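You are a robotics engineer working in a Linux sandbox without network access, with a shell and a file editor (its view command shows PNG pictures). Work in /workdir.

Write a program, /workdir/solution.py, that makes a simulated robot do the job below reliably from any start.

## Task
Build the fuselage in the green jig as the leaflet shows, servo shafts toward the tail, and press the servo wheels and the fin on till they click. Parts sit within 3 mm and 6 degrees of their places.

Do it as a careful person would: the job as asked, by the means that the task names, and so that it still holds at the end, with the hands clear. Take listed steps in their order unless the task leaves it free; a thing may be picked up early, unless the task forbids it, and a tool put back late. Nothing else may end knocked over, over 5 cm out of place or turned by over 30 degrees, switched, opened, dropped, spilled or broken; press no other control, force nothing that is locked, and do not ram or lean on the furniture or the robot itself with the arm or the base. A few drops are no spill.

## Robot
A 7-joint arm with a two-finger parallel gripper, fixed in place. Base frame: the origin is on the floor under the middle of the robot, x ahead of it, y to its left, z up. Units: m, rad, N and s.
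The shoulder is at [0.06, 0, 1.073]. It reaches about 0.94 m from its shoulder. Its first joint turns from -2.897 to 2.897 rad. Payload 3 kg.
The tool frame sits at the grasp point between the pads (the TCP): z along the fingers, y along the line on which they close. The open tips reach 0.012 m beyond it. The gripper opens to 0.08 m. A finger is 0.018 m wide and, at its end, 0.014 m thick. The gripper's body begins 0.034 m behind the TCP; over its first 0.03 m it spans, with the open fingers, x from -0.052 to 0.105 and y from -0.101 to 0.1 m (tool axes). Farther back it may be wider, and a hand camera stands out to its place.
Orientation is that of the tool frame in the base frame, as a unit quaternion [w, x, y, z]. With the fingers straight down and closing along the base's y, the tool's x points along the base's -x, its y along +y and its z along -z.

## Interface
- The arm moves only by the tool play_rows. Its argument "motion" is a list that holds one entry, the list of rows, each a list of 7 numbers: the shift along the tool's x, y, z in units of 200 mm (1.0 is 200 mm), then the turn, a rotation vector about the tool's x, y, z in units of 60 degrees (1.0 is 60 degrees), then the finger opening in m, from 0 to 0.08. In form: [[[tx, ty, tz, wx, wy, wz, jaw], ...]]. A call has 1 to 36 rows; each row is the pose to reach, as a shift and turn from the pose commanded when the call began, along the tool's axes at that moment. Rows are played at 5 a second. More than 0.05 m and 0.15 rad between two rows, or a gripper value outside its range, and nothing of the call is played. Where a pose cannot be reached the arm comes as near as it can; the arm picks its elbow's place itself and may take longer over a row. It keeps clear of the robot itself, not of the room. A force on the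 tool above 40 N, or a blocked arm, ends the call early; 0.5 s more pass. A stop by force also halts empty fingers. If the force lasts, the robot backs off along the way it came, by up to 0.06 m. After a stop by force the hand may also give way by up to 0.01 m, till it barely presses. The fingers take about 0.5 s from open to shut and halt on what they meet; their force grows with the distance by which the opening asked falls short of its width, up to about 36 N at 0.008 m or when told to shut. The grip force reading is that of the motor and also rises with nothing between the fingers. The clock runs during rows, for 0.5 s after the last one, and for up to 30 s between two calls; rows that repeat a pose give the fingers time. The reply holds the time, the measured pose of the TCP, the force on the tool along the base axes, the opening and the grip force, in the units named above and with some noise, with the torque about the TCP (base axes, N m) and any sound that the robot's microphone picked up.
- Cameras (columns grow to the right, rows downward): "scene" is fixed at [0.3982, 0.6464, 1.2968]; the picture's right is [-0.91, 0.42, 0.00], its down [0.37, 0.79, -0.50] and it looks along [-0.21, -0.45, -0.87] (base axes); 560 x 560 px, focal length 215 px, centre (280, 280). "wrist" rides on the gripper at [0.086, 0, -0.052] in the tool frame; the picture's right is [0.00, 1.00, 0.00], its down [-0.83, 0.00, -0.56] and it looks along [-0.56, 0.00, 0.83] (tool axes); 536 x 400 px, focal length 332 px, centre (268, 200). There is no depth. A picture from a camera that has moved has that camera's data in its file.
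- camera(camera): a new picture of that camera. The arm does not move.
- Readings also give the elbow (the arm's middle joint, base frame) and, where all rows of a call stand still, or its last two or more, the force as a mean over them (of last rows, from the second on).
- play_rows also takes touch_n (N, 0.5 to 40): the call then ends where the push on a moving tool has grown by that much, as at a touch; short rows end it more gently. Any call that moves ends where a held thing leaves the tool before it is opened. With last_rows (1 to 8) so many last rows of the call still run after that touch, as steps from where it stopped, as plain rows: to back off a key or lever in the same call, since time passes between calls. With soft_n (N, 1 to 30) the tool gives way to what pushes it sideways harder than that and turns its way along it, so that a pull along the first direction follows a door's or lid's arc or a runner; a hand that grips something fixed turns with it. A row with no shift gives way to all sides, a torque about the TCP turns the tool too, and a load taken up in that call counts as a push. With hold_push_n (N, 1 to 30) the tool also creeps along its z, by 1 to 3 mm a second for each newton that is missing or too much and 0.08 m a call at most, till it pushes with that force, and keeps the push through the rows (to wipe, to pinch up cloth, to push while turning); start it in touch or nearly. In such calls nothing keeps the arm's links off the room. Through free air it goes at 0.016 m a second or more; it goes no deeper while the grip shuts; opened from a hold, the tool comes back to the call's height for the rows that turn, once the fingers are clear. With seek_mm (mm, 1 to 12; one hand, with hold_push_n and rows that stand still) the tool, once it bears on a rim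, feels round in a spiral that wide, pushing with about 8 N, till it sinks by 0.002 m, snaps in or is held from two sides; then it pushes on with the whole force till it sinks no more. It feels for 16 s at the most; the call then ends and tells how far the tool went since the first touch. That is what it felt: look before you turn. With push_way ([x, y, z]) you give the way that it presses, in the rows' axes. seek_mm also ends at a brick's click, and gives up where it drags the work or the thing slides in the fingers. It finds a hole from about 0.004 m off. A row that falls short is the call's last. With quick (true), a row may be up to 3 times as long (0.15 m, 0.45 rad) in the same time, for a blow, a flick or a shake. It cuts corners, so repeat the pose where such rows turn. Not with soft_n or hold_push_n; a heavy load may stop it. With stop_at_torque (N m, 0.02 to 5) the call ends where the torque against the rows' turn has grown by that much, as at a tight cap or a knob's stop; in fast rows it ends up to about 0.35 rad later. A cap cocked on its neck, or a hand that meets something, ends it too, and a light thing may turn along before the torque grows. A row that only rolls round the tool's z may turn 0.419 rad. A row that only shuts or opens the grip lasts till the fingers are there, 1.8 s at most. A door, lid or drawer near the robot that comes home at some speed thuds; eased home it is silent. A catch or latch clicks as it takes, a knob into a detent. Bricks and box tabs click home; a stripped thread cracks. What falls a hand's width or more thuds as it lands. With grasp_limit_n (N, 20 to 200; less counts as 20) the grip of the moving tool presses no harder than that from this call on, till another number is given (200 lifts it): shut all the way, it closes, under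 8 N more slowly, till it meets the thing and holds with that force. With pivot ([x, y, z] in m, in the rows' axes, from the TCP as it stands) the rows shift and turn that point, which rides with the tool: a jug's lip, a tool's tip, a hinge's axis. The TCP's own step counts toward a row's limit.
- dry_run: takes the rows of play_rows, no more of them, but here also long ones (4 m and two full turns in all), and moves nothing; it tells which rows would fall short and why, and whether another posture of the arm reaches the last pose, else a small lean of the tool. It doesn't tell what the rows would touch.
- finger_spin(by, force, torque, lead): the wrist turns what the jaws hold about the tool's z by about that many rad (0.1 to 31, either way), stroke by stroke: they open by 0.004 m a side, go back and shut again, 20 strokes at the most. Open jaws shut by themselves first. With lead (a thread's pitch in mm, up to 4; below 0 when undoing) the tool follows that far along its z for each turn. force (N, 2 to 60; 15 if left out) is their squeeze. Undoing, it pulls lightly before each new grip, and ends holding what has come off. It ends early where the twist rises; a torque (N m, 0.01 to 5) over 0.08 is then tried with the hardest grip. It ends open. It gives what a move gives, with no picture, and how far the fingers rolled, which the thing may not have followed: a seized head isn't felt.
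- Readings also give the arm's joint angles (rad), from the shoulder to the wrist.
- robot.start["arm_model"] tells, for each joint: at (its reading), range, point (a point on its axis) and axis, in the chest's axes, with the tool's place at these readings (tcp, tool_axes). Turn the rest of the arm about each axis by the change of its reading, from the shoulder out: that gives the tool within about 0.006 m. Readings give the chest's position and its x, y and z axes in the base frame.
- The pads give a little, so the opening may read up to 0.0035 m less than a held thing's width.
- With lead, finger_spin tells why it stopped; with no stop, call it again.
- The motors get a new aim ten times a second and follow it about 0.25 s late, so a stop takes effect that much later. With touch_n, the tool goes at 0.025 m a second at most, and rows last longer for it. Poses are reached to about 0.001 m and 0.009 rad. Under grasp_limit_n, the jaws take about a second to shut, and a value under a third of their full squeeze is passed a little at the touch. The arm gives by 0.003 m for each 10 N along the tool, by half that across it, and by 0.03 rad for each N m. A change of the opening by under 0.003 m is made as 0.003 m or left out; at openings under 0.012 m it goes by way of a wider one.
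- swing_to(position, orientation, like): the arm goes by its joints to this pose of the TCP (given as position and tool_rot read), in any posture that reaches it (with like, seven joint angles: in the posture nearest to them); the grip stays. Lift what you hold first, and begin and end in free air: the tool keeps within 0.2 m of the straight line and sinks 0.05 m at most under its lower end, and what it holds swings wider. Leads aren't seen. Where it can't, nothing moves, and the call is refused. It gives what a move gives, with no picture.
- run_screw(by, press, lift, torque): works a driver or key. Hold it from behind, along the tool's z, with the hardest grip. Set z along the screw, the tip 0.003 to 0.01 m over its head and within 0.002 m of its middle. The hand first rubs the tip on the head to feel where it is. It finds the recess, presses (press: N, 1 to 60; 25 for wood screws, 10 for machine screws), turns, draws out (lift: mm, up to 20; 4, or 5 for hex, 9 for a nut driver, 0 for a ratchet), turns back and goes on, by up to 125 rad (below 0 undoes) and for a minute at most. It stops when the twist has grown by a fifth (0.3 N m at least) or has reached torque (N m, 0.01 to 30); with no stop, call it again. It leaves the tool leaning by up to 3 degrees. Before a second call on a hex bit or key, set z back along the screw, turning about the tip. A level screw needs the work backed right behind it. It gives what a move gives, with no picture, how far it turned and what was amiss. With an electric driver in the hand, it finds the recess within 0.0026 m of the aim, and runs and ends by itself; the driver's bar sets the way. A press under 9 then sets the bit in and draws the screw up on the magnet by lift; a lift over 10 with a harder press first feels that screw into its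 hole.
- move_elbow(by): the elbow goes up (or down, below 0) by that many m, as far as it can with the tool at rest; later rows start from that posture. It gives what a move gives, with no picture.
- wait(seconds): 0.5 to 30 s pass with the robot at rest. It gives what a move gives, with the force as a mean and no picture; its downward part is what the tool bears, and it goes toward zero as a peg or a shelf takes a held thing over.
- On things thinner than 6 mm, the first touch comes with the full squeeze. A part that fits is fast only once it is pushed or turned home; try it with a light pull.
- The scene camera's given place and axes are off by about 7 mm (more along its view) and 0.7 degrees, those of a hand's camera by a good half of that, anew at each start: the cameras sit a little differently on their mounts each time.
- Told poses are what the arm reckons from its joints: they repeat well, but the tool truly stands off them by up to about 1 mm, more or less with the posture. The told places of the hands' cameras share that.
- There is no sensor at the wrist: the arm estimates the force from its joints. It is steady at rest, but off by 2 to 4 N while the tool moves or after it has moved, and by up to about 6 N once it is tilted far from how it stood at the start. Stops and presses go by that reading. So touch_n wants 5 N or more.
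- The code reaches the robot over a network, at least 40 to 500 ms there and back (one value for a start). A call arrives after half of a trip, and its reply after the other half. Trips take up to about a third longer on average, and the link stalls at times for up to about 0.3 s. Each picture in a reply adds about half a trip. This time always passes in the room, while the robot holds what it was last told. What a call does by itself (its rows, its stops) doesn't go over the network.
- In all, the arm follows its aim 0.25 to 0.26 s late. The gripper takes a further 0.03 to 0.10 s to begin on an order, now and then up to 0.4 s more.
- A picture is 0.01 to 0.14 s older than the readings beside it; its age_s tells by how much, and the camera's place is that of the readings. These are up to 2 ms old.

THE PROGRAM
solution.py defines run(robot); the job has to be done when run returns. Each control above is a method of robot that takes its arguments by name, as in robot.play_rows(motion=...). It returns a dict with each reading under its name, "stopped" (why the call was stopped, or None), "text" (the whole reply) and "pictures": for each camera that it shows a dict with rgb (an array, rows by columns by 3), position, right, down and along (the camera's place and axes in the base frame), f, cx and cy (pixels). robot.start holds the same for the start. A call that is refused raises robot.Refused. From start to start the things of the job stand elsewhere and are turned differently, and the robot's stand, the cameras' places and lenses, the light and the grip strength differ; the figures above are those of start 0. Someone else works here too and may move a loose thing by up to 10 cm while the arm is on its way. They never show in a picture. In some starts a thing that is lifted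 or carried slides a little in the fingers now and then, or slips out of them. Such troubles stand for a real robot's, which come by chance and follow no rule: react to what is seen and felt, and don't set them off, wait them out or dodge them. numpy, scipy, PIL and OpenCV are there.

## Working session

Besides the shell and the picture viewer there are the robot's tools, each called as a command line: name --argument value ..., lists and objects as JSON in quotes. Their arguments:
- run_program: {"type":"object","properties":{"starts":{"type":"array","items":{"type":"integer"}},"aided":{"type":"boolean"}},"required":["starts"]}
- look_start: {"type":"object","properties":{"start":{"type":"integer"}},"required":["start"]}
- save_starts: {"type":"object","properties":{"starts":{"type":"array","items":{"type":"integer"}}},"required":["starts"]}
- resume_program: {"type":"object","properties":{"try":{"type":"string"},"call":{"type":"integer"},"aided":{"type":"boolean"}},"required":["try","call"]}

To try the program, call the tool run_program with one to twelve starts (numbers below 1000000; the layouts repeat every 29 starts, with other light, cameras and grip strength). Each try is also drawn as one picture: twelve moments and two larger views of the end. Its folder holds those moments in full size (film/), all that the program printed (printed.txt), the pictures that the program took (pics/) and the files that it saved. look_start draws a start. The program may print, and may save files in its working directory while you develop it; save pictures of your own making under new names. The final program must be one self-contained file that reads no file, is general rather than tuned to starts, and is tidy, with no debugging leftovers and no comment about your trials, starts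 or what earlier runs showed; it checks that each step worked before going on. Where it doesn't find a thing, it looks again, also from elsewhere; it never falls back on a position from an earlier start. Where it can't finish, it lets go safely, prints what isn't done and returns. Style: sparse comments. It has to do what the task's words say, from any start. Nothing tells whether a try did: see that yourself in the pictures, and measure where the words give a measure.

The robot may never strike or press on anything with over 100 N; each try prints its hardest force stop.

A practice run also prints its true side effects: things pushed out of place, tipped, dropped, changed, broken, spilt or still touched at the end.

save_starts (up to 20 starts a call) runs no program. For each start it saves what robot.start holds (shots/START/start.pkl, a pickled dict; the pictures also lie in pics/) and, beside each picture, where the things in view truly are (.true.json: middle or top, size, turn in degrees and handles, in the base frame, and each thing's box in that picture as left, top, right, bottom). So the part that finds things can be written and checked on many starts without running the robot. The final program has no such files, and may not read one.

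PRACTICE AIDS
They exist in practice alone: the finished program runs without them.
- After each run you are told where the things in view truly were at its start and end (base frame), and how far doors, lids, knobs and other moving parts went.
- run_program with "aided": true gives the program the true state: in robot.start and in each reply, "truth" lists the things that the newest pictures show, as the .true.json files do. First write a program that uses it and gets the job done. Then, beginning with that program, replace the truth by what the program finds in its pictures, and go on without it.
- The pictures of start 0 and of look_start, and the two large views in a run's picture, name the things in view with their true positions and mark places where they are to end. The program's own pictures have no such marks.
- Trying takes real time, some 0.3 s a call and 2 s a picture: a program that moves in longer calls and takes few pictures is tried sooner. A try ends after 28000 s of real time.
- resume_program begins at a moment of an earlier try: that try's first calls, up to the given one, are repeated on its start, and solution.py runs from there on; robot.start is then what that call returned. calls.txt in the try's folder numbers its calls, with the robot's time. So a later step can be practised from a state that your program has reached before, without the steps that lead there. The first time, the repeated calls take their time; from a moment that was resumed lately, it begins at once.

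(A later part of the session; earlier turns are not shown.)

```bash
cd /workdir && cat src/a_geometry.py src/b_models.py
```

```text
"""Builds the model fuselage in its jig.

Lengths are in mm. Poses are 4x4 matrices, mostly in the jig's frame: x from the
nose slot to the tail, y toward the rack of formers, z up from the table.
"""
import itertools
import math

import cv2
import numpy as np
from scipy.optimize import least_squares
from scipy.spatial import cKDTree
from scipy.spatial.transform import Rotation

EX, EY, EZ = np.eye(3)
DEG = math.pi / 180


# ---------------------------------------------------------------- poses

def unit(v):
    v = np.asarray(v, float)
    return v / np.maximum(np.linalg.norm(v, axis=-1, keepdims=True), 1e-12)


def rotation(vector):
    return cv2.Rodrigues(np.asarray(vector, float))[0]


def rotvec(matrix):
    return Rotation.from_matrix(matrix[:3, :3]).as_rotvec()


def pose(position=(0, 0, 0), axes=np.eye(3)):
    T = np.eye(4)
    T[:3, :3] = axes
    T[:3, 3] = position
    return T


def shift(x=0.0, y=0.0, z=0.0):
    return pose((x, y, z))


def turn(axis, degrees):
    return pose(axes=rotation(np.asarray(axis) * degrees * DEG))


def inv(T):
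    return pose(-T[:3, :3].T @ T[:3, 3], T[:3, :3].T)


def apply(T, points):
    return np.asarray(points, float) @ T[:3, :3].T + T[:3, 3]


def nudged(T, step):
    """T moved by a shift and a rotation vector along its own axes."""
    return T @ pose(step[:3], rotation(step[3:]))


def difference(A, B):
    """The step that takes A to B."""
    D = inv(A) @ B
    return np.r_[D[:3, 3], rotvec(D)]


def apart(A, B):
    d = difference(A, B)
    return np.linalg.norm(d[:3]), np.linalg.norm(d[3:]) / DEG


def heading(T):
    return math.atan2(T[1, 0], T[0, 0]) / DEG


def stiffness(mm, degrees):
    """Information matrix of a pose that is known this well."""
    sigma = np.r_[np.broadcast_to(mm, 3), np.broadcast_to(degrees, 3) * DEG]
    return np.diag(1 / sigma ** 2)


def adjoint(T):
    """Turns a step along the axes of T into the same step in the frame that T is given in."""
    R = T[:3, :3]
    return np.block([[R, np.cross(T[:3, 3], R.T).T], [np.zeros((3, 3)), R]])


def place_all(poses, points):
    """The points under each of many poses."""
    poses = np.asarray(poses)
    return points @ poses[:, :3, :3].transpose(0, 2, 1) + poses[:, None, :3, 3]


# ---------------------------------------------------------------- solids

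PRISM_AXES = {'x': np.array([EY, EZ, EX]).T, 'y': np.array([EX, EZ, EY]).T, 'z': np.eye(3)}


def rect(u0, u1, v0, v1):
    return [(u0, v0), (u1, v0), (u1, v1), (u0, v1)]


def octagon(u0, u1, v0, v1, cut):
    return [(u0 + cut, v0), (u1 - cut, v0), (u1, v0 + cut), (u1, v1 - cut),
            (u1 - cut, v1), (u0 + cut, v1), (u0, v1 - cut), (u0, v0 + cut)]


def circle(u, v, radius, n=20):
    a = np.arange(n) * 2 * math.pi / n
    return np.c_[u + radius * np.cos(a), v + radius * np.sin(a)]


def mirrored(half):
    return list(half) + [(-u, v) for u, v in reversed(half)]


class Prism:
    """An outline with holes, drawn out along one axis; its edges may be rounded."""

    def __init__(self, paint, axis, lo, hi, outline, holes=(), radius=0.0, faint_foot=False):
        self.paint, self.lo, self.hi, self.radius, self.faint_foot = paint, lo, hi, radius, faint_foot
        self.side_paint = 'burnt' if paint in ('wood', 'ply') else paint
        self.axes = PRISM_AXES[axis]
        rings = []
        for k, ring in enumerate([outline, *holes]):
            ring = np.array(ring, float)
            after = np.roll(ring, -1, 0)
            area = (ring[:, 0] * after[:, 1] - ring[:, 1] * after[:, 0]).sum()
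            rings.append(ring if (area > 0) == (k == 0) else ring[::-1])
        self.rings, self.a = rings, np.vstack(rings)
        self.b = np.vstack([np.roll(r, -1, 0) for r in rings])
        self.normal = unit(self.b - self.a) @ np.array([[0, -1], [1, 0]])
        before = np.vstack([np.roll(r, 1, 0) for r in rings])
        self.normal_before = unit(self.a - before) @ np.array([[0, -1], [1, 0]])
        self.low = np.r_[self.a.min(0), lo]
        self.high = np.r_[self.a.max(0), hi]
        self.corners = np.array(list(itertools.product(*zip(self.low, self.high)))) @ self.axes.T

    def lift(self, uv, w):
        return np.c_[uv, np.broadcast_to(w, len(uv))] @ self.axes.T

    def edges(self):
        """Per edge: both ends and the normals of the two faces that meet there."""
        a0, a1 = self.lift(self.a, self.lo), self.lift(self.a, self.hi)
        b0, b1 = self.lift(self.b, self.lo), self.lift(self.b, self.hi)
        side, cap = self.lift(self.normal, 0), self.lift(0 * self.a, 1)
        return np.stack([np.vstack([a0, a1, a0]), np.vstack([b0, b1, a1]), np.vstack([side] * 3),
                         np.vstack([-cap, cap, self.lift(self.normal_before, 0)])], 1)

    def covers(self, uv):
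        a, b = self.a[None], self.b[None]
        u, v = uv[:, None, 0], uv[:, None, 1]
        spans = (a[..., 1] > v) != (b[..., 1] > v)
        slope = (b[..., 0] - a[..., 0]) / (b[..., 1] - a[..., 1] + 1e-12)
        return (spans & (u < a[..., 0] + (v - a[..., 1]) * slope)).sum(1) % 2 == 1

    def contains(self, points):
        p = points @ self.axes
        inside = ((p > self.low) & (p < self.high)).all(1)
        inside[inside] = self.covers(p[inside, :2])
        return inside

    def surface(self, gap):
        """Points and normals all over the faces."""
        def spaced(lo, hi):
            n = max(1, round((hi - lo) / gap))
            return lo + (np.arange(n) + 0.5) / n * (hi - lo)

        grid = np.array(list(itertools.product(*map(spaced, self.low[:2], self.high[:2]))))
        grid = grid[self.covers(grid)]
        points = [self.lift(grid, self.lo), self.lift(grid, self.hi)]
        normals = [self.lift(0 * grid, -1), self.lift(0 * grid, 1)]
        for a, b, n in zip(self.a, self.b, self.normal):
            length = np.linalg.norm(b - a)
            s, w = (m.ravel() for m in np.meshgrid(spaced(0, length), spaced(self.lo, self.hi)))
            points.append(self.lift(a + s[:, None] * (b - a) / length, w))
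            normals.append(self.lift(np.tile(n, (len(s), 1)), 0))
        return np.vstack(points), np.vstack(normals)

    def hides(self, points, eye, slack):
        """Which points lie more than slack behind the solid, seen from the eye."""
        p, e = points @ self.axes, eye @ self.axes
        ray = e - p
        first = (slack + self.radius) / np.linalg.norm(ray, axis=1)
        hidden = np.zeros(len(p), bool)
        if not self.lo <= e[2] <= self.hi:
            t = (np.clip(e[2], self.lo, self.hi) - p[:, 2]) / (ray[:, 2] + 1e-12)
            hidden = (t > first) & (t < 1)
            hidden[hidden] = self.covers(p[hidden, :2] + t[hidden, None] * ray[hidden, :2])
        front = ((e[:2] - self.a) * self.normal).sum(1) > 0
        a, n, along = self.a[front], self.normal[front], (self.b - self.a)[front]
        t = ((a * n).sum(1) - p[:, :2] @ n.T) / (ray[:, :2] @ n.T + 1e-12)
        w = p[:, 2:] + t * ray[:, 2:]
        s = (p[:, :2] @ along.T + t * (ray[:, :2] @ along.T) - (a * along).sum(1)) / (along ** 2).sum(1)
        crossing = (t > first[:, None]) & (t < 1) & (w > self.lo) & (w < self.hi) & (s >= 0) & (s <= 1)
        return hidden | crossing.any(1)


def box(paint, x0, x1, y0, y1, z0, z1, radius=0.0):
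    return Prism(paint, 'z', z0, z1, rect(x0, x1, y0, y1), radius=radius)


def post(paint, x, y, radius, z0, z1, n=20):
    return Prism(paint, 'z', z0, z1, circle(x, y, radius, n))


class Shape:
    """A rigid set of prisms, with sample points on its edges and faces."""

    def __init__(self, prisms, gap=2.0):
        self.prisms = prisms
        owner = np.concatenate([[k] * 3 * len(p.a) for k, p in enumerate(prisms)])
        edges = np.vstack([p.edges() for p in prisms])
        length = np.linalg.norm(edges[:, 1] - edges[:, 0], axis=1)
        count = np.maximum(1, np.round(length / gap)).astype(int)
        self.edge = np.repeat(np.arange(len(edges)), count)
        self.part_way = np.concatenate([(np.arange(n) + 0.5) / n for n in count])
        a, b, self.n1, self.n2 = edges[self.edge].transpose(1, 0, 2)
        self.points = a + self.part_way[:, None] * (b - a)
        self.tangent = unit(b - a)
        self.length = length[self.edge]
        faint = np.concatenate([np.repeat([p.faint_foot, False, False], len(p.a)) for p in prisms])
        self.share = (length / count / gap * np.where(faint, 0.15, 1))[self.edge]
        self.radius = np.array([p.radius for p in prisms])[owner[self.edge]]
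        self.paint = np.array([p.paint for p in prisms])[owner[self.edge]]
        self.bend = (self.n1 * self.n2).sum(1)
        self.corners = edges[:, 0]
        self.low, self.high = self.corners.min(0), self.corners.max(0)
        self.middle = (self.low + self.high) / 2
        faces = [p.surface(gap * 1.25) for p in prisms]
        skin, normal = (np.vstack(column) for column in zip(*faces))
        paint = np.concatenate([np.where(f[1] @ p.axes[:, 2], p.paint, p.side_paint) for p, f in zip(prisms, faces)])
        bare = ~self.contains(skin + 0.1 * normal)
        self.skin, self.skin_normal, self.skin_paint = skin[bare], normal[bare], paint[bare]
        self.cloud = np.vstack([self.skin, self.points[self.bend < 0.9]])

    def contains(self, points):
        return np.any([p.contains(points) for p in self.prisms], 0)


# ---------------------------------------------------------------- the kit

SLOTS = (0, 90, 180, 270)
DOWEL_HOLES = (-28, 28)


def jig():
    slots = [rect(x - 2.9, x + 2.9, -20, 20) for x in SLOTS]
    return [Prism('green', 'z', 0, 16, rect(-30, 500, -52, 52), slots),
            *[box('floor', x + 4, x + 86, -28.5, 28.5, 16, 19) for x in SLOTS[:3]],
            Prism('black', 'z', 19, 28, rect(7, 83, -18, 18), [rect(13.2, 76.8, -11.8, 11.8)]),
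            Prism('black', 'z', 19, 28, rect(115, 155, -15, 15), [rect(121.2, 148.8, -8.8, 8.8)]),
            Prism('green', 'x', 402, 418, mirrored([(20, 16), (20, 47), (7.4, 47), (5.4, 44), (5.4, 38)])),
            box('green', 453, 477, -12, 12, 16, 38, 0.8)]


def racks():
    def block(*size):
        return box('rack', *size, 0.8)

    def cradle(x0, x1, y, wide, gap, top, floor):
        outline = mirrored([(wide, 4), (wide, top), (gap, top), (gap, floor)])
        return Prism('rack', 'x', x0, x1, np.add(outline, (y, 0)))

    solids = [block(-65, 370, 87, 123, 0, 4), block(380, 440, -135, -65, 0, 4), block(535, 665, -185, 150, 0, 4)]
    for x in (-15, 97, 209, 321):
        solids += [block(x - 38, x + 38, 95, 103.1, 4, 14), block(x - 38, x + 38, 106.9, 115, 4, 14)]
    for x in (35, 205):
        solids += [block(x - 8, x + 8, -215, -78, 0, 4), cradle(x - 8, x + 8, -98, 14, 6, 26, 20)]
        solids += [cradle(x - 8, x + 8, y, 13, 2, 20, 6) for y in (-198, -153)]
    solids += [cradle(x, x + 8, y, 11, 3.4, 20, 16) for x in (380, 432) for y in (-120, -80)]
    solids += [block(x - 4, x + 4, -220, -150, 0, 12) for x in (365, 455)]
    solids += [block(x - 3, x + 3, -10, 50, 4, 14) for x in (582, 618)]
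    for x in (570, 632):
        solids += [Prism('rack', 'z', 4, 12, rect(x - 17, x + 17, -173.5, -150.5),
                         [rect(x - 12.2, x + 12.2, -168.7, -155.3)]),
                   post('rack', x, -112, 6, 4, 12, 16), post('rack', x, -112, 1.6, 12, 16, 8)]
    return solids


def former(height, paint='wood', cut=(), holes=()):
    half = [(18, 0), (18, 12), (39, 12), (39, 37), (34.5, 37), (32.8, 33), (32.8, 24), (29.2, 24),
            (29.2, height - 5), (26.7, height), *cut]
    return [Prism(paint, 'x', -1.5, 1.5, mirrored(half), holes)]


def formers():
    return [former(55, 'ply', holes=[circle(0, 40, 7)]), former(75, holes=[octagon(-19, 19, 29, 64, 5)]),
            former(75, cut=[(20, 75), (20, 51), (16, 47), (7.5, 47), (5.3, 43), (5.3, 34)]),
            former(49, cut=[(7.5, 49), (5.3, 45), (5.3, 34)])]


def battery():
    return [box('yellow', -31, 31, -11, 11, -16, 16, 2.5)]


def receiver():
    return [box('grey', -13, 13, -8, 8, -21, 21, 1.8)]


def side():
    bottom = [(x + u, v) for x in (-135, -45, 45, 135)
              for u, v in ((-3.3, 0), (-1.8, 4), (-1.8, 12), (1.8, 12), (1.8, 4), (3.3, 0))]
    top = [(146, 0), (146, 36), (130, 50), (102.3, 50), (100.3, 47), (100.3, 43), (79.7, 43), (79.7, 47),
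           (77.7, 50), (62, 50), (50, 66), (-41, 66), (-51, 45), (-146, 45), (-146, 0)]
    holes = [octagon(-28, 28, 14, 40, 8), octagon(62, 118, 12, 32, 7), *[circle(x, 56, 3.5, 10) for x in DOWEL_HOLES]]
    return [Prism('wood', 'y', -1.5, 1.5, bottom + top, holes)]


def boom():
    return [box('black', -163, 163, -5, 5, -5, 5, 0.5), box('floor', 109, 161, -12, 12, 5, 8),
            *[box('ply', x, x + 5, -9.5, 9.5, -8, 9) for x in (-67, -58)],
            *[post('white', x, 0, 2.5, 8, 20.5, 14) for x in (120, 150)]]


def servo_plate():
    outline = mirrored([(10, -36.5), (10, -28.7), (26, -28.7), (26, 28.7), (10, 28.7), (10, 36.5)])
    return [Prism('ply', 'z', -1.5, 1.5, outline, [rect(-11.9, 11.9, y - 6.4, y + 6.4) for y in (-17, 17)])]


def servo():
    return [box('blue', -11.4, 11.4, -5.9, 5.9, -16, 8, 0.7), box('blue', -16, -11.4, -5.9, 5.9, 0, 2, 0.3),
            box('blue', 11.4, 16, -5.9, 5.9, 0, 2, 0.3), post('blue', 5.5, 0, 5.6, 8, 12, 16),
            post('white', 5.5, 0, 2.2, 12, 15.4, 14)]


def wheel():
    return [Prism('white', 'z', 5.5, 9, circle(0, 0, 10.55, 28), faint_foot=True), post('white', 0, 0, 4.2, 0, 5.5, 14)]


def dowel():
    tips = [Prism('dowel', 'y', *sorted((sign * a, sign * b)), circle(0, 0, radius, 8), radius=0.3)
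            for sign in (-1, 1) for a, b, radius in ((45.5, 48, 2.6), (48, 50, 1.9))]
    return [Prism('dowel', 'y', -45.5, 45.5, circle(0, 0, 3, 14)), *tips]


def hatch():
    canopy = [(-35, 3), (35, 3), (35, 23), (3, 23), (-16, 16.5), (-35, 4.5)]
    return [box('red', -42.5, 42.5, -32.5, 32.5, 0, 3, 0.4), Prism('navy', 'y', -17, 17, canopy, radius=1.5),
            box('floor', -36, 36, -28, 28, -5, 0)]


def tailplane():
    half = [(-29, 12), (-8, 86), (20, 86), (29, 80)]
    outline = half + [(x, -y) for x, y in reversed(half)]
    return [Prism('red', 'z', -2, 2, outline, [circle(x, 0, 2.9, 14) for x in (-15, 15)])]


def fin():
    return [Prism('white', 'z', 0, 11, octagon(-24, 24, -7, 7, 3)),
            Prism('red', 'y', -2, 2, [(-23.2, 11), (29.5, 11), (31.5, 76.5), (25.8, 82), (8.2, 82)])]


FIXTURES = Shape(jig() + racks(), 2.5)
TABLE = Shape([box('table', -212, 697, -255, 455, -20, 0)], 40)
LEAFLET = Shape([box('paper', -210, 210, 0, 3, 3, 300)], 6)
LEAFLET_LEAN = turn(EX, -29)
```

```bash
cd /workdir && cat src/e_arm.py src/f_parts.py
```

```text
# ---------------------------------------------------------------- the arm

class Trouble(Exception):
    """A step did not work; the caller looks again and retries."""


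class Kinematics:
    """The arm's joints, for choosing poses that it reaches with ease."""

    def __init__(self, start):
        model = start['arm_model']
        chest = pose(np.array(start['chest position']) * 1000, np.array(start['chest axes']).T)
        self.rest = np.array(model['at'])
        self.limits = np.array(model['range']).T
        self.point = apply(chest, np.array(model['point']) * 1000)
        self.axis = unit(np.array(model['axis']) @ chest[:3, :3].T)
        self.tool = chest @ pose(np.array(model['tcp']) * 1000, np.array(model['tool_axes']).T)

    def forward(self, q):
        """Tool poses and Jacobians (m, rad) for rows of joint angles."""
        R, p = np.tile(np.eye(3), (len(q), 1, 1)), np.zeros((len(q), 3))
        axes, points = [], []
        for axis, point, angle in zip(self.axis, self.point, (q - self.rest).T):
            axes.append(R @ axis)
            points.append(R @ point + p)
            R = R @ Rotation.from_rotvec(angle[:, None] * axis).as_matrix()
            p = points[-1] - R @ point
        T = np.tile(np.eye(4), (len(q), 1, 1))
        T[:, :3, :3], T[:, :3, 3] = R @ self.tool[:3, :3], R @ self.tool[:3, 3] + p
        axes, levers = np.stack(axes, 1), T[:, None, :3, 3] - np.stack(points, 1)
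        return T, np.concatenate([np.cross(axes, levers / 1000), axes], 2).transpose(0, 2, 1)

    def solve(self, goals):
        """Elbow-up joint angles for each pose, and how strained they are (inf: out of reach)."""
        goals = np.array(goals)
        wrist = goals[:, :3, 3] - 200 * goals[:, :3, 2] - self.point[0]
        q = np.tile([0, 0.3, 0, 1.9, 0, 0.9, 0], (len(goals), 1))
        q[:, 0] = np.arctan2(wrist[:, 1], wrist[:, 0])
        middle = self.limits[:, 6].mean()
        roll = q[:, 0] - np.arctan2(-goals[:, 0, 1], goals[:, 1, 1])
        q[:, 6] = (roll - middle + math.pi) % (2 * math.pi) - math.pi + middle
        for step in range(24):
            T, J = self.forward(q)
            twist = Rotation.from_matrix(goals[:, :3, :3] @ T[:, :3, :3].transpose(0, 2, 1)).as_rotvec()
            error = np.c_[(goals[:, :3, 3] - T[:, :3, 3]) / 1000, twist]
            inverse = J.transpose(0, 2, 1) @ np.linalg.inv(J @ J.transpose(0, 2, 1) + 3e-4 * np.eye(6))
            ease = -q * np.array([0, 0, 0.5, 0, 0.15, 0, 0]) * (step < 18)
            change = ease + (inverse @ (error[..., None] - J @ ease[..., None]))[..., 0]
            q += change / np.maximum(1, np.abs(change).max(1, keepdims=True) / 0.5)
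            q[:, 3] = np.maximum(q[:, 3], 0.55)
        room = np.minimum(q - self.limits[0], self.limits[1] - q).min(1)
        strain = (4 * np.maximum(0.3 - room, 0) + 2 * np.maximum(1.0 - q[:, 3], 0)
                  + 2 * np.maximum(0.3 - q[:, 5], 0) + 0.5 * np.maximum(np.abs(q[:, 4]) - 0.7, 0))
        reached = (np.abs(error[:, :3]).max(1) < 0.001) & (np.abs(twist).max(1) < 0.004) & (room > 0.05)
        return q, np.where(reached, strain, np.inf)


class Arm:
    """The robot's controls, in mm and with poses in the base frame."""

    def __init__(self, robot):
        self.robot = robot
        self.kinematics = Kinematics(robot.start)
        self.snaps = 0
        self.read(robot.start)
        self.jaw = min(self.width, 80.0)

    def read(self, reply):
        w, x, y, z = reply['tool_rot']
        self.pose = pose(np.array(reply['position']) * 1000, Rotation.from_quat([x, y, z, w]).as_matrix())
        self.joints = np.array(reply['joint angles'])
        self.force = np.array(reply['wrist_force'])
        self.width = reply['width'] * 1000
        self.stopped = reply['stopped']
        self.snaps += any(word in str(reply.get('heard')) for word in ('snap', 'click'))

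    def rows(self, poses):
        steps = [difference(self.pose, T) for T in poses]
        return [[*map(float, s[:3] / 200), *map(float, s[3:] / (60 * DEG)), self.jaw / 1000] for s in steps]

    def play(self, poses, **options):
        self.read(self.robot.play_rows(motion=[self.rows(poses)], **options))

    def reaches(self, poses):
        picks = np.unique(np.linspace(0, len(poses) - 1, 30).round().astype(int))
        try:
            return 'would fall short' not in self.robot.dry_run(motion=[self.rows([poses[i] for i in picks])])['text']
        except self.robot.Refused:
            return False

    def follow(self, path, pace=40, **options):
        """Moves through the poses, with up to pace mm a row. Tells whether nothing stopped it."""
        path = list(path)
        while path:
            rows, here = [], self.pose
            while path and len(rows) < 34 and apart(self.pose, here)[1] < 140:
                step = difference(here, path[0])
                n = math.ceil(max(np.linalg.norm(step[:3]) / pace, np.linalg.norm(step[3:]) / min(0.13, pace / 200), 1e-6))
                here = nudged(here, step / n)
                rows.append(here)
                if n == 1:
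                    path.pop(0)
            self.play(rows + rows[-1:] * (not options), **options)
            if self.stopped:
                return False
        return True

    def set_jaw(self, mm, **options):
        self.jaw = float(np.clip(mm, 0, 80))
        self.play([self.pose] * 3, **options)

    def rest(self, seconds=0.5):
        self.read(self.robot.wait(seconds=seconds))

    def swing(self, goal, joints):
        x, y, z, w = map(float, Rotation.from_matrix(goal[:3, :3]).as_quat())
        self.read(self.robot.swing_to(position=list(map(float, goal[:3, 3] / 1000)), orientation=[w, x, y, z],
                                      like=list(map(float, joints))))

    def picture(self, camera='wrist'):
        return self.robot.camera(camera=camera)['pictures'][camera]


def camera_pose(picture):
    axes = np.array([picture['right'], picture['down'], picture['along']]).T
    return pose(np.array(picture['position']) * 1000, Rotation.from_matrix(axes).as_matrix())


# ---------------------------------------------------------------- the hand

DOWN = pose(axes=np.diag([1.0, -1.0, -1.0]))
TIP = 12.0


def finger(sign):
    pad = rect(0, 14, -9, 10.5)
    shank = [(9, -9), (14, -9), (26, -25), (26, -37), (13, -37), (13, -20)]
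    return Shape([Prism('hand', 'x', -9.5, 9.5, np.multiply(pad, (sign, 1))),
                  Prism('hand', 'x', -10.5, 10.5, np.multiply(shank, (sign, 1)))], 8)


FINGERS = {sign: finger(sign) for sign in (-1, 1)}
PALM = Shape([box('hand', -24, 24, -102, 102, -70, -35), box('hand', -33, 33, -103, 103, -105, -70),
              box('hand', -53, -24, -19, 19, -75, -43), box('hand', 72, 100, -17, 17, -85, -44),
              box('hand', 24, 111, -17, 17, -100, -57), post('hand', 0, 0, 55, -140, -105, 10),
              post('hand', 0, 0, 95, -260, -140, 12)], 9)
FINGER_SKIN = Shape([box('hand', -9, 9, 0, 14, -9, TIP), box('hand', -10, 10, 6, 20, -17, -9),
                     box('hand', -10.5, 10.5, 10, 26, -35, -17)], 3).cloud


def finger_points(jaw):
    one = FINGER_SKIN + (0, jaw / 2, 0)
    return np.vstack([one, one * (1, -1, 1)])


class Room:
    """Heights of all that stands on the table, for keeping the hand clear of it."""
    corner, cells = np.array([-300, -330]), (1080, 860)

    def __init__(self, clouds):
        points = np.vstack(clouds)
        heights = np.zeros(self.cells, np.float32)
        np.maximum.at(heights, self.index(points), points[:, 2].astype(np.float32))
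        self.widened = {0: heights}

    def index(self, points):
        cell = np.clip((points[..., :2] - self.corner + 0.5).astype(int), 0, np.subtract(self.cells, 1))
        return cell[..., 0], cell[..., 1]

    def height(self, points, margin):
        if margin not in self.widened:
            self.widened[margin] = cv2.dilate(self.widened[0], np.ones((2 * margin + 1,) * 2, np.uint8))
        return self.widened[margin][self.index(points)]

    def gap(self, poses, points, margin, floor=0):
        """Per pose: how far the points stay above all that is within the margin of them."""
        placed = place_all(poses, points)
        return (placed[..., 2] - np.maximum(self.height(placed, margin), floor)).min(1)

    def hidden(self, points, eyes):
        """Per eye: the share of the points that lie behind something."""
        sight = points[:, None, None] + np.linspace(0.04, 0.8, 70)[:, None] * (eyes[:, None] - points[:, None, None])
        return (sight[..., 2] < self.height(sight, 2)).any(2).mean(0)


# ---------------------------------------------------------------- the parts and their places

PAD = np.array(list(itertools.product(np.linspace(-8.4, 8.4, 13), [0], np.linspace(-8.4, 10.4, 20))))
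HALF_TURN = turn(EZ, 180)
FORMERS = ('firewall', 'window former', 'forked former', 'low former')
BOXY = ('battery', 'receiver', 'boom', 'servo')
SEARCH_ORDER = (*FORMERS, 'dowel', 'tailplane', 'fin', 'hatch', 'battery', 'servo', 'side', 'boom', 'servo plate',
                'receiver', 'servo wheel')
RESTS_ON = {'side': FORMERS, 'boom': ('low former',), 'servo plate': ('side',), 'servo': ('servo plate',),
            'servo wheel': ('servo',), 'dowel': ('side',), 'tailplane': ('boom',), 'fin': ('boom',)}


class Grip:
    """A way to hold a part: the tool's pose in the part's frame, and the width between the pads."""

    def __init__(self, tool, width, cost):
        self.tool, self.width, self.cost = tool, width, cost


def out_of_sight(shape, tool):
    """The share of a held shape that lies behind the fingers, where the hand's camera misses it."""
    x, _, z = apply(inv(tool), shape.cloud[::20]).T
    return (x + 2.1 * z < -24).mean()


def grips(shape, across, width, spots, backs=(0,), pitches=range(-60, 61, 10), cost=0.0):
    """Grips that shut across an axis, aimed at the spots and drawn back from them; much contact is cheap."""
    axes = pose(axes=np.array([np.cross(across, -EZ), across, -EZ]).T)
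    tools = np.array([shift(*spot) @ axes @ turn(EY, pitch) @ shift(z=-back)
                      for spot in spots for pitch in pitches for back in backs])
    touching = [shape.contains(place_all(tools, PAD + side * (width / 2 - 0.7) * EY).reshape(-1, 3)) for side in (-1, 1)]
    areas = (touching[0] & touching[1]).reshape(len(tools), -1).sum(1) * 1.39
    wider = shape.contains(place_all(tools, finger_points(width + 1)[::2]).reshape(-1, 3)).reshape(len(tools), -1).any(1)
    areas[wider] = 0
    levers = np.linalg.norm(tools[:, :3, 3] - shape.middle, axis=1)
    return [Grip(tool @ flip, width, cost + 0.6 * math.log(1 + 100 / area) + lever / 80 + out_of_sight(shape, tool @ flip))
            for tool, area, lever in zip(tools, areas, levers) if area > 10 for flip in (np.eye(4), HALF_TURN)]


class Part:
    """One piece of the kit. It goes home along a straight line of the given length."""

    def __init__(self, name, shape, holds, goal, travel, twins=(), home=None, clicks=False, axis=None, faces=()):
        self.name, self.shape, self.grips, self.goal, self.travel = name, shape, holds, goal, travel
        self.twins = [np.eye(4), *twins]
        self.home, self.clicks, self.axis = home, clicks, axis
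        self.faces = [np.eye(4), *faces]
        self.rests_on = RESTS_ON.get(name, ())
        self.size = (shape.high - shape.low).max()
        self.pose, self.prior, self.placed, self.clicked = None, None, False, False
        self.doubted = np.zeros(3)

    def cloud(self, T=None):
        return apply(self.pose if T is None else T, self.shape.cloud)

    def marks(self, T):
        return self.cloud(T)[::len(self.shape.cloud) // 16]

    def way(self, grip):
        """The direction in which it goes home. A dowel goes sideways, held by its end and under the camera."""
        if self.axis != 1:
            return -EZ
        way = -np.sign(grip.tool[1, 3]) * EY
        return way if abs(grip.tool[1, 3]) > 42 and way @ grip.tool[:3, 0] > 0 and way @ grip.tool[:3, 2] > -0.1 else None

    def tidy(self, T):
        """Of the poses that look the same as T, the one that is turned most like the goal."""
        if self.axis is not None:
            axis = T[:3, self.axis]
            x = unit(np.cross(axis, EZ) + 0.03 * np.cross(axis, np.cross(EX, axis)) * (self.axis == 2))
            T = pose(T[:3, 3], np.array([x, axis, np.cross(x, axis)] if self.axis == 1 else [x, np.cross(axis, x), axis]).T)
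        return max((T @ twin for twin in self.twins), key=lambda other: np.trace(other) + 3 * other[2, 2])

    def error(self):
        """How far the part is from its goal, in mm and degrees."""
        distance = np.linalg.norm(apply(self.pose, self.shape.middle) - apply(self.goal, self.shape.middle))
        if self.axis is None:
            return distance, apart(self.goal, self.pose)[1]
        return distance, math.acos(min(self.pose[self.axis, self.axis], 1)) / DEG

    def within(self, mm, degrees):
        return self.pose is not None and (np.array(self.error()) < (mm, degrees)).all()


def kit():
    """The parts in the leaflet's order."""
    all_round = range(-180, 180, 10)
    on_side, on_end = [turn(EX, 90), turn(EX, -90)], [turn(EY, 90), turn(EY, -90)]
    parts = []
    for name, shape, goal in (('battery', Shape(battery()), shift(45, 0, 35)),
                              ('receiver', Shape(receiver(), 1.5), shift(135, 0, 40))):
        holds = [grip for k in (0, 1) for grip in grips(shape, np.eye(3)[k], 2 * shape.high[k], [(0, 0, 0)],
                                                        range(0, 19, 3), all_round, shape.high[k] / 100)]
        parts.append(Part(name, shape, holds, goal, 9, [HALF_TURN, turn(EX, 180), turn(EY, 180)], faces=on_side + on_end))
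    for name, prisms, x, rack in zip(FORMERS, formers(), SLOTS, (97, 321, -15, 209)):
        shape = Shape(prisms)
        top = shape.high[2]
        holds = grips(shape, EX, 3, [(0, y, z) for y in (-22, 0, 22) for z in (top - 4, top - 8, top - 14, top - 20)],
                      pitches=range(-30, 31, 10))
        holds += grips(shape, EY, 58.4, [(0, 0, top - 8)], (0, 4, 8), cost=3)
        parts.append(Part(name, shape, holds, shift(x, 0, 5), 11, [HALF_TURN], shift(rack, 105, 4) @ turn(EZ, 90)))
    shape = Shape(side())
    holds = grips(shape, EY, 3, [(x, 0, z) for x in (-20, 0, 20) for z in (52, 58)], pitches=range(-30, 31, 10))
    parts += [Part('side', shape, holds, shift(135, y, 16), 25) for y in (31, -31)]
    shape = Shape(boom())
    holds = grips(shape, EY, 10, [(x, 0, 0) for x in range(-130, 100, 15)], (0, 3, 6, 8, 10), range(-40, 41, 10))
    parts.append(Part('boom', shape, holds, shift(330, 0, 43), 18))
    shape = Shape(servo_plate(), 1.5)
    holds = grips(shape, EX, 52, [(0, y, 0) for y in (-12, 0, 12)], (4, 7, 9, 10, 11, 12), range(-30, 31, 5))
    holds += grips(shape, EY, 73, [(0, 0, 0)], (4, 7, 9, 10, 11, 12), range(-30, 31, 5), 1)
    parts.append(Part('servo plate', shape, holds, shift(225, 0, 60.5), 7,
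                      [HALF_TURN, turn(EX, 180), turn(EY, 180)]))
    shape = Shape(servo(), 1.2)
    holds = grips(shape, EX, 22.8, [(0, 0, 5)], (9.7, 11), range(-40, 41, 10))
    holds += grips(shape, EY, 11.8, [(0, 0, 3), (0, 0, -5)], (0, 5, 10, 13), all_round, 0.7)
    holds += grips(shape, EX, 32, [(0, 0, 1)], (0, 3, 6, 9), all_round, 0.7)
    parts += [Part('servo', shape, holds, shift(225, y, 62), 16, faces=on_side) for y in (17, -17)]
    shape = Shape(wheel(), 1.2)
    holds = grips(shape, EX, 21, [(0, 0, 7.2)], (4, 6, 8, 10), range(-50, 51, 10))
    holds = [Grip(turn(EZ, a) @ g.tool, g.width, g.cost) for g in holds for a in range(0, 180, 30)]
    parts += [Part('servo wheel', shape, holds, shift(230.5, y, 74), 4, [turn(EZ, a) for a in range(30, 360, 30)],
                   clicks=True, axis=2) for y in (17, -17)]
    shape = Shape(dowel())
    holds = grips(shape, EX, 6, [(0, y, 0) for y in (-46, -44, 44, 46)], (1, 3), range(-20, 21, 10))
    holds += grips(shape, EX, 6, [(0, y, 0) for y in (-30, 0, 30)], (6, 8.5), range(-20, 21, 10))
    parts += [Part('dowel', shape, holds, shift(135 + x, 0, 72), 83, [HALF_TURN], shift(410, y, 19) @ turn(EZ, 90),
                   axis=1) for x, y in zip(DOWEL_HOLES, (-80, -120))]
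    shape = Shape(hatch())
    holds = grips(shape, EY, 34, [(x, 0, 12) for x in (8, 16)], (4, 7, 10), range(-40, 41, 10))
    holds += grips(shape, EY, 65, [(0, 0, 1.5)], (6, 9, 11), range(-40, 41, 10), 1)
    parts.append(Part('hatch', shape, holds, shift(39.3, 0, 61), 5))
    shape = Shape(tailplane())
    holds = grips(shape, EX, 58, [(0, 0, 0)], (6, 8, 9.5), range(-30, 31, 10))
    parts.append(Part('tailplane', shape, holds, shift(465, 0, 53), 13, [turn(EX, 180)]))
    shape = Shape(fin())
    holds = grips(shape, EY, 4, [(x, 0, z) for x in (8, 15) for z in (53, 60)], pitches=range(-30, 31, 10))
    parts.append(Part('fin', shape, holds, shift(465, 0, 55), 9, clicks=True))
    return parts
```

```bash
cd /workdir && cat src/g_bench.py src/h_plan.py
```

```text
# ---------------------------------------------------------------- moving and looking

# target x and y, distance, azimuth from the robot's side, tilt
SURVEY = [(235, 0, 430, 0, 10), (0, -110, 340, -35, 25), (-40, 110, 380, 20, 15), (200, 150, 380, -20, 25),
          (230, -120, 330, 50, 8), (450, -100, 330, -55, 35), (600, -110, 330, 10, 5), (600, 120, 360, -25, 30),
          (430, 190, 380, 10, 20), (520, 0, 330, 60, 35), (150, 0, 330, 0, 45)]
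REVIEW = [(70, 0, 240, -40, 35), (200, 0, 230, 0, 35), (220, 0, 230, 60, 20), (440, 0, 250, -30, 35), (235, 0, 430, 0, 10)]
LEAFLET_GROUND = np.array([(x, y, min(270, (y - 170) * 1.8)) for x in range(-120, 500, 6) for y in range(170, 430, 6)])
WALLS = np.array([(x, 460, 900) for x in range(-216, 720, 2)] + [(-216, y, 900) for y in range(-330, 460, 2)])
CRUISE = 75


def camera_toward(target, distance, azimuth, tilt):
    axes = turn(EZ, azimuth) @ turn(EY, tilt) @ pose(axes=np.array([-EY, -EX, -EZ]).T)
    return pose(target) @ axes @ shift(z=-distance)


class Bench:
    """What is known of the table, and the hand's moves over it, in the jig's frame."""

    def __init__(self, robot):
        self.arm = Arm(robot)
        self.parts = kit()
        pictures = robot.start['pictures']
        self.mount = inv(self.arm.pose) @ camera_pose(pictures['wrist'])
        self.jig, _ = spot_jig([View(p, camera_pose(p)) for p in pictures.values()])
        self.drift = np.eye(4)
        self.leaflet = None
        self.held, self.hold, self.grasped, self.held_width, self.taken_from = None, None, None, 0, None

    @property
    def tool(self):
        return self.drift @ inv(self.jig) @ self.arm.pose

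    def told(self, T):
        """A pose as the arm has to be given it."""
        return self.jig @ inv(self.drift) @ T

    def known(self, *without):
        return [p for p in self.parts if p.pose is not None and p is not self.held and p not in without]

    def loose_bodies(self, *without):
        return [(LEAFLET, self.leaflet)] * (self.leaflet is not None) + [(p.shape, p.pose) for p in self.known(*without)]

    def bodies(self, *without):
        return [(FIXTURES, np.eye(4)), *self.loose_bodies(*without)]

    def room(self, *without):
        clouds = [apply(T, shape.cloud) for shape, T in self.bodies(*without)]
        return Room([*clouds, WALLS] + [LEAFLET_GROUND] * (self.leaflet is None))

    def outline(self):
        """Points on the hand and on what it holds, in the tool's frame."""
        held = [self.held.cloud(self.hold)[::4]] if self.held else []
        return np.vstack([PALM.cloud[::2], finger_points(self.arm.width)[::6], *held])

    def glide(self, goal, touch=10, pace=40):
        """A straight move that ends at a touch. Tells whether it got there."""
        done = self.arm.follow([self.told(goal)], pace, touch_n=touch)
        self.mind_grip()
        return done

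    def mind_grip(self):
        if self.held and self.arm.width < max(self.held_width - 3, 0.5):
            part, self.held = self.held, None
            part.pose = self.tool @ self.hold
            part.pose[2, 3] -= max(self.room(part).gap([part.pose], part.shape.cloud, 0)[0], 0)
            raise Trouble(f'the {part.name} slipped out of the fingers')

    def rise(self, height):
        if height > 0 and not self.glide(shift(z=height) @ self.tool, 20):
            raise Trouble(f'the hand is caught: {self.arm.stopped}')

    def travel(self, goal):
        """Goes to a pose through free air: up, across by the joints, and down."""
        room, points, kinematics = self.room(), self.outline(), self.arm.kinematics
        lifts = np.arange(0, 400, 12)

        def clear(poses):
            return room.gap(poses, points, 15, CRUISE) > 12

        def raised(T):
            poses = np.array([shift(z=h) @ T for h in lifts])
            q, strain = kinematics.solve(self.told(poses))
            return poses, q, np.flatnonzero(clear(poses) & np.isfinite(strain))

        def free(q0, q1):
            steps = np.linspace(q0, q1, 2 + int(np.abs(q1 - q0).max() / 0.03))
            return clear(inv(self.told(np.eye(4))) @ kinematics.forward(steps)[0][1:]).all()

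        ends, q_ends, good_ends = raised(goal)
        for _ in range(4):
            _, q_starts, good_starts = raised(self.tool)
            q_starts[0] = self.arm.joints
            if clear([self.tool])[0]:
                good_starts = np.r_[0, good_starts[good_starts > 0]]
            pairs = sorted(itertools.product(good_starts[:2].tolist() + good_starts[2::3].tolist(),
                                             good_ends[:2].tolist() + good_ends[2::3].tolist()), key=sum)
            up, down = next(((i, j) for i, j in pairs if free(q_starts[i], q_ends[j])), (None, None))
            if not up:
                break
            self.rise(lifts[up])
        if up != 0:
            raise Trouble('no free way for the arm')
        self.swing(self.told(ends[down]), q_ends[down])
        if down and not self.glide(goal):
            raise Trouble(f'something is in the way: {self.arm.stopped}')

    def swing(self, goal, joints, splits=2):
        try:
            self.arm.swing(goal, joints)
        except self.arm.robot.Refused as refusal:
            log('refused', refusal)  # dev
            if not splits:
                raise Trouble('the arm cannot get there') from refusal
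            halfway = (self.arm.joints + joints) / 2
            self.swing(self.arm.kinematics.forward(halfway[None])[0][0], halfway, splits - 1)
            self.swing(goal, joints, splits - 1)
        self.mind_grip()
        if self.arm.stopped:
            raise Trouble(f'the swing was stopped: {self.arm.stopped}')

    def aim_camera(self, marks, distance, azimuth, tilt, *without):
        """Brings the camera to a clear view of some points, about as asked. Returns the azimuth taken."""
        target = (marks.min(0) + marks.max(0)) / 2
        toward = apply(inv(self.jig), self.arm.kinematics.point[0]) - target
        home = math.atan2(toward[1], toward[0]) / DEG
        changes = np.array(list(itertools.product((0, 40, 100), range(-105, 106, 15), (-20, -10, 0, 10, 25))))
        cameras = np.array([camera_toward(target, *(change + (distance, home + azimuth, tilt))) for change in changes])
        tools = cameras @ inv(self.mount)
        cost = (np.abs(changes) @ (1 / 100, 1 / 70, 1 / 25) + 3 * self.room(*without).hidden(marks, cameras[:, :3, 3])
                + self.arm.kinematics.solve(self.told(tools))[1])
        cost[self.room().gap(tools, self.outline(), 15, CRUISE) <= 13] = np.inf
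        if not np.isfinite(cost.min()):
            raise Trouble('no place to look from')
        self.travel(tools[cost.argmin()])
        return azimuth + changes[cost.argmin(), 1]

    def fingers(self):
        return [(FINGERS[sign], inv(self.mount) @ shift(y=sign * self.arm.width / 2)) for sign in (-1, 1)]

    def shoot(self):
        self.arm.rest()
        return self.arm.pose, self.arm.picture()

    def register(self, tool, picture):
        """The view, with its camera set right by the fixtures that it shows."""
        camera = inv(self.jig) @ tool @ self.mount
        view = View(picture, camera, self.fingers())
        held = [(self.held.shape, camera @ inv(self.mount) @ self.hold)] if self.held else []
        fit = Fit(FIXTURES, np.eye(4), [view], self.loose_bodies() + held, camera_prior(camera, 0.7, 0.12), (6, 4, 2.5))
        self.drift = inv(fit.pose)
        view.camera = self.drift @ camera
        log('drift', difference(camera, view.camera), fit.score, fit.samples)  # dev
        return view

    def look(self):
        return self.register(*self.shoot())

    def clues(self, views, *without):
        return [Clues(view, self.loose_bodies(*without)) for view in views]

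    def tour(self, stations, turned=0):
        shots = []
        for x, y, distance, azimuth, tilt in stations:
            try:
                self.aim_camera(np.array([[x, y, 25.0]]), distance - 20, azimuth + turned, tilt)
                shots.append(self.shoot())
            except Trouble as trouble:
                log('tour', trouble)  # dev
                continue
        return shots

    def find_jig(self):
        """Finds the jig and the camera's true seat, and returns views of the whole table."""
        self.arm.set_jaw(80)
        self.rise(330 - self.tool[2, 3])
        for turned in (0, 40, -40):
            shots = self.tour(SURVEY[:1], turned)
            views = [View(picture, camera_pose(picture)) for _, picture in shots]
            self.jig, _ = spot_jig([View(p, camera_pose(p)) for p in [self.arm.picture('scene')] * bool(turned)] + views)
            shots += self.tour(SURVEY[1:], turned)
            jig, mount, score = calibrate(shots, self.jig, self.mount, self.fingers())
            log('calibrated', score, difference(self.mount, mount))  # dev
            if score > 0.4:
                self.jig, self.mount = jig, mount
                return [self.register(*shot) for shot in shots]
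        raise Trouble('the jig was not found')

    def take_stock(self, views):
        """Finds the leaflet and every part that is not in its place yet."""
        self.leaflet = spot_leaflet(views)
        clues = self.clues(views, *[p for p in self.parts if not p.placed])
        wanted = sorted([p for p in self.parts if not p.placed], key=lambda p: SEARCH_ORDER.index(p.name))
        last_seen = [p.home if p.pose is None else p.pose for p in wanted]
        for part in wanted:
            part.pose = None
        for part, hint in zip(wanted, last_seen):
            if self.find(part, clues, hint):
                for clue in clues:
                    clue.add([(part.shape, part.pose)])

    def find(self, part, clues, hint=None, sure=0.7):
        """Looks for a part where it is expected, then all over the views."""
        others, room, best = self.bodies(part), self.room(part), None
        if hint is not None:
            best = settle(part.shape, [hint], clues, others, room)
        if best is None or best.quality < sure:
            best = search(part.shape, clues, others, room, [] if best is None else [best.pose])
        log('find', part.name, best.pose, best.edges, best.colours)  # dev
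        if best.found:
            part.pose = part.tidy(best.pose)
            part.prior = adjoint(inv(best.pose) @ part.pose).T @ best.prior @ adjoint(inv(best.pose) @ part.pose)
        return best.found

    def inspect(self, part):
        """Measures a part from two near views, which it returns. Looks farther afield if it is gone."""
        for effort in range(5):
            if part.pose is not None:
                before, views, azimuth = part.pose, [], -35 + 40 * effort * (-1) ** effort
                for tilt in (35, 22):
                    azimuth = self.aim_camera(part.marks(before), 160 + 0.35 * part.size, azimuth, tilt, part)
                    azimuth += 70 if azimuth < 0 else -70
                    views.append(self.look())
                found = self.find(part, self.clues(views, part), before, 0.7 if part.size > 70 else np.inf)
                note('inspect', self, views, part)  # dev
                moved = np.linalg.norm(apply(part.pose, part.shape.middle) - apply(before, part.shape.middle))
                if found and moved < 25:
                    return views
                if found:
                    continue
                x, y, _ = apply(before, part.shape.middle)
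                views = [self.register(*shot) for shot in self.tour([(x, y, 340, a, 20) for a in (-70, 0, 70)])]
                if effort < 2 and self.find(part, self.clues(views, part)):
                    continue
            self.take_stock([self.register(*shot) for shot in self.tour(SURVEY, 30 * effort * (-1) ** effort)])
        raise Trouble(f'the {part.name} was not found')


# ---------------------------------------------------------------- planning a move

class Plan:
    """A part's way from where it lies to a target pose, in one grip."""

    def __init__(self, grip, twin, target, openings, cost):
        self.grip, self.twin, self.target, self.openings, self.cost = grip, twin, target, openings, cost


def upward(tool):
    """The direction nearest to straight up that runs along the pads."""
    return unit(EZ - tool[2, 1] * tool[:3, 1])


class Planner:
    """Finds grips for one part among all else that is on the bench."""

    def __init__(self, bench, part, *ignored):
        self.bench, self.part = bench, part
        self.room = bench.room(part, *ignored)

    def rate(self, T, grips, twin=np.eye(4)):
        """For each grip on the part at pose T: how awkward it is (inf: impossible), and the opening."""
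        room, own = self.room, Room([self.part.cloud(T)])
        tools, widths = T @ twin @ np.array([g.tool for g in grips]), np.array([g.width for g in grips])
        lean = np.arccos(np.clip(-tools[:, 2, 2], -1, 1)) / DEG
        fine = (lean < 62) & (np.abs(tools[:, 2, 1]) < 0.7)
        for points in (PALM.corners, PALM.cloud):
            for obstacles in (room, own):
                fine[fine] = obstacles.gap(tools[fine], points, 4) > 2
        costs, openings = np.full(len(tools), np.inf), np.zeros(len(tools))
        for width in set(widths[fine]):
            rest = fine & (widths == width)
            rest[rest] = room.gap(tools[rest], finger_points(width), 0) > 0.5
            for play, margin, price in ((7, 4, 0), (11, 2, 0.2), (7, 1, 0.4), (4.5, 1, 0.6), (3, 1, 1.2)):
                opening = np.clip(width + 2 * play, 12, 80)
                fits = rest.copy()
                fits[fits] = room.gap(tools[fits], finger_points(opening), margin) > 0.5
                fits[fits] = own.gap(tools[fits], finger_points(opening - 3), 0) > 0
                costs[fits], openings[fits] = price + (lean[fits] / 35) ** 2, opening
                rest &= ~fits
        fine = np.isfinite(costs)
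        if fine.any():
            eyes = (tools[fine] @ self.bench.mount)[:, :3, 3] + 25 * EZ
            costs[fine] += (self.bench.arm.kinematics.solve(self.bench.told(tools[fine]))[1]
                            + room.hidden(self.part.marks(T), eyes))
        return costs, openings

    def holds(self, grips, axis=EZ, skew=0):
        """The ways to take the part from where it lies: grip, twin, cost and opening.

        With a skew the pads meet it at that angle and turn it square as they shut.
        """
        part = self.part
        spin = turn(axis @ part.pose[:3, :3], skew)
        if not grips or skew and axis[2] and self.room.gap([part.pose @ spin], part.shape.cloud, 0)[0] < -1.5:
            return []
        return [(grip, spin @ twin, cost + grip.cost + abs(skew) / 15, opening) for twin in part.twins
                for grip, cost, opening in zip(grips, *self.rate(part.pose, grips, spin @ twin)) if np.isfinite(cost)]

    def all_holds(self):
        part = self.part
        holds = self.holds(part.grips)
        if part.size < 90 and part.axis is None:
            holds += [hold for skew in (-30, -15, 15, 30) for hold in self.holds(part.grips, EZ, skew)]
        for k in (0, 1) if part.name in BOXY else ():
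            slope = math.asin(np.clip(part.pose[2, k], -1, 1)) / DEG
            if 3 < abs(slope) < 25:
                across = [grip for grip in part.grips if abs(grip.tool[k, 1]) > 0.9]
                holds += self.holds(across, unit(np.cross(EZ, part.pose[:3, k])), slope)
        return holds

    def best(self, holds, target):
        holds = sorted(holds, key=lambda hold: hold[2])
        if not holds:
            return None
        costs, openings = self.rate(target, [hold[0] for hold in holds])
        costs = costs + [hold[2] for hold in holds]
        k = costs.argmin()
        return Plan(*holds[k][:2], target, (holds[k][3], openings[k]), costs[k]) if np.isfinite(costs[k]) else None

    def final_grips(self):
        grips = [g for g in self.part.grips if self.part.way(g) is not None]
        return [g for g, cost in zip(grips, self.rate(self.part.goal, grips)[0]) if np.isfinite(cost)]

    def direct(self):
        return self.best(self.holds(self.final_grips()), self.part.goal)

    def spots(self, attitude, count=24):
        """Poses in this attitude on bare table, the roomiest and handiest first."""
        footprint = self.part.cloud(attitude)
        lying = shift(*-apply(attitude, self.part.shape.middle)[:2], -footprint[:, 2].min()) @ attitude
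        footprint = self.part.cloud(lying)[::len(footprint) // 80] * (1, 1, 0)
        places = np.array([shift(x, y) for x in range(-170, 680, 20) for y in range(-230, 330, 20)])
        poses = (places[:, None] @ np.array([turn(EZ, yaw) for yaw in range(0, 360, 30)])).reshape(-1, 4, 4)
        spread = place_all(poses, footprint)[..., :2]
        on_table = ((spread > TABLE.low[:2] + 30) & (spread < TABLE.high[:2] - 30)).all((1, 2))
        poses = poses[on_table & (self.room.gap(poses, footprint, 9) >= 0)]
        reach = np.linalg.norm(self.bench.told(poses)[:, :2, 3], axis=1)
        cost = np.abs(reach - 550) / 150 + RANDOM.random(len(poses))
        for margin in (18, 30):
            cost += self.room.gap(poses, footprint, margin) < 0
        return poses[np.argsort(cost)[:count]] @ lying

    def aside(self, holds, face):
        """The best plan that sets the part down on a face, on free ground. It may be let go at a slant."""
        slants = [np.eye(4)] + [turn(axis, angle) for axis in (EX, EY) for angle in (-12, 12)] * (len(self.part.faces) > 1)
        plans = []
        for k, slant in enumerate(slants):
            attitude = slant @ face
            mine = sorted((h for h in holds if (attitude @ h[0].tool)[2, 2] < -0.55), key=lambda h: h[2])[:150]
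            for target in self.spots(attitude, 12 if k else 24) if mine else []:
                plan = self.best(mine, target)
                if plan:
                    plan.cost += 0.5 * bool(k)
                    plans.append(plan)
            if plans and min(plan.cost for plan in plans) < 2:
                break
        return min(plans, key=lambda plan: plan.cost, default=None)

    def staging(self):
        return self.parking(self.all_holds())

    def parking(self, holds):
        """A plan for one of these holds that ends in the part's rack or on free ground, upright if it can be."""
        plan = self.best(holds, self.part.home) if self.part.home is not None else None
        return plan or next(filter(None, (self.aside(holds, face) for face in self.part.faces)), None)
```

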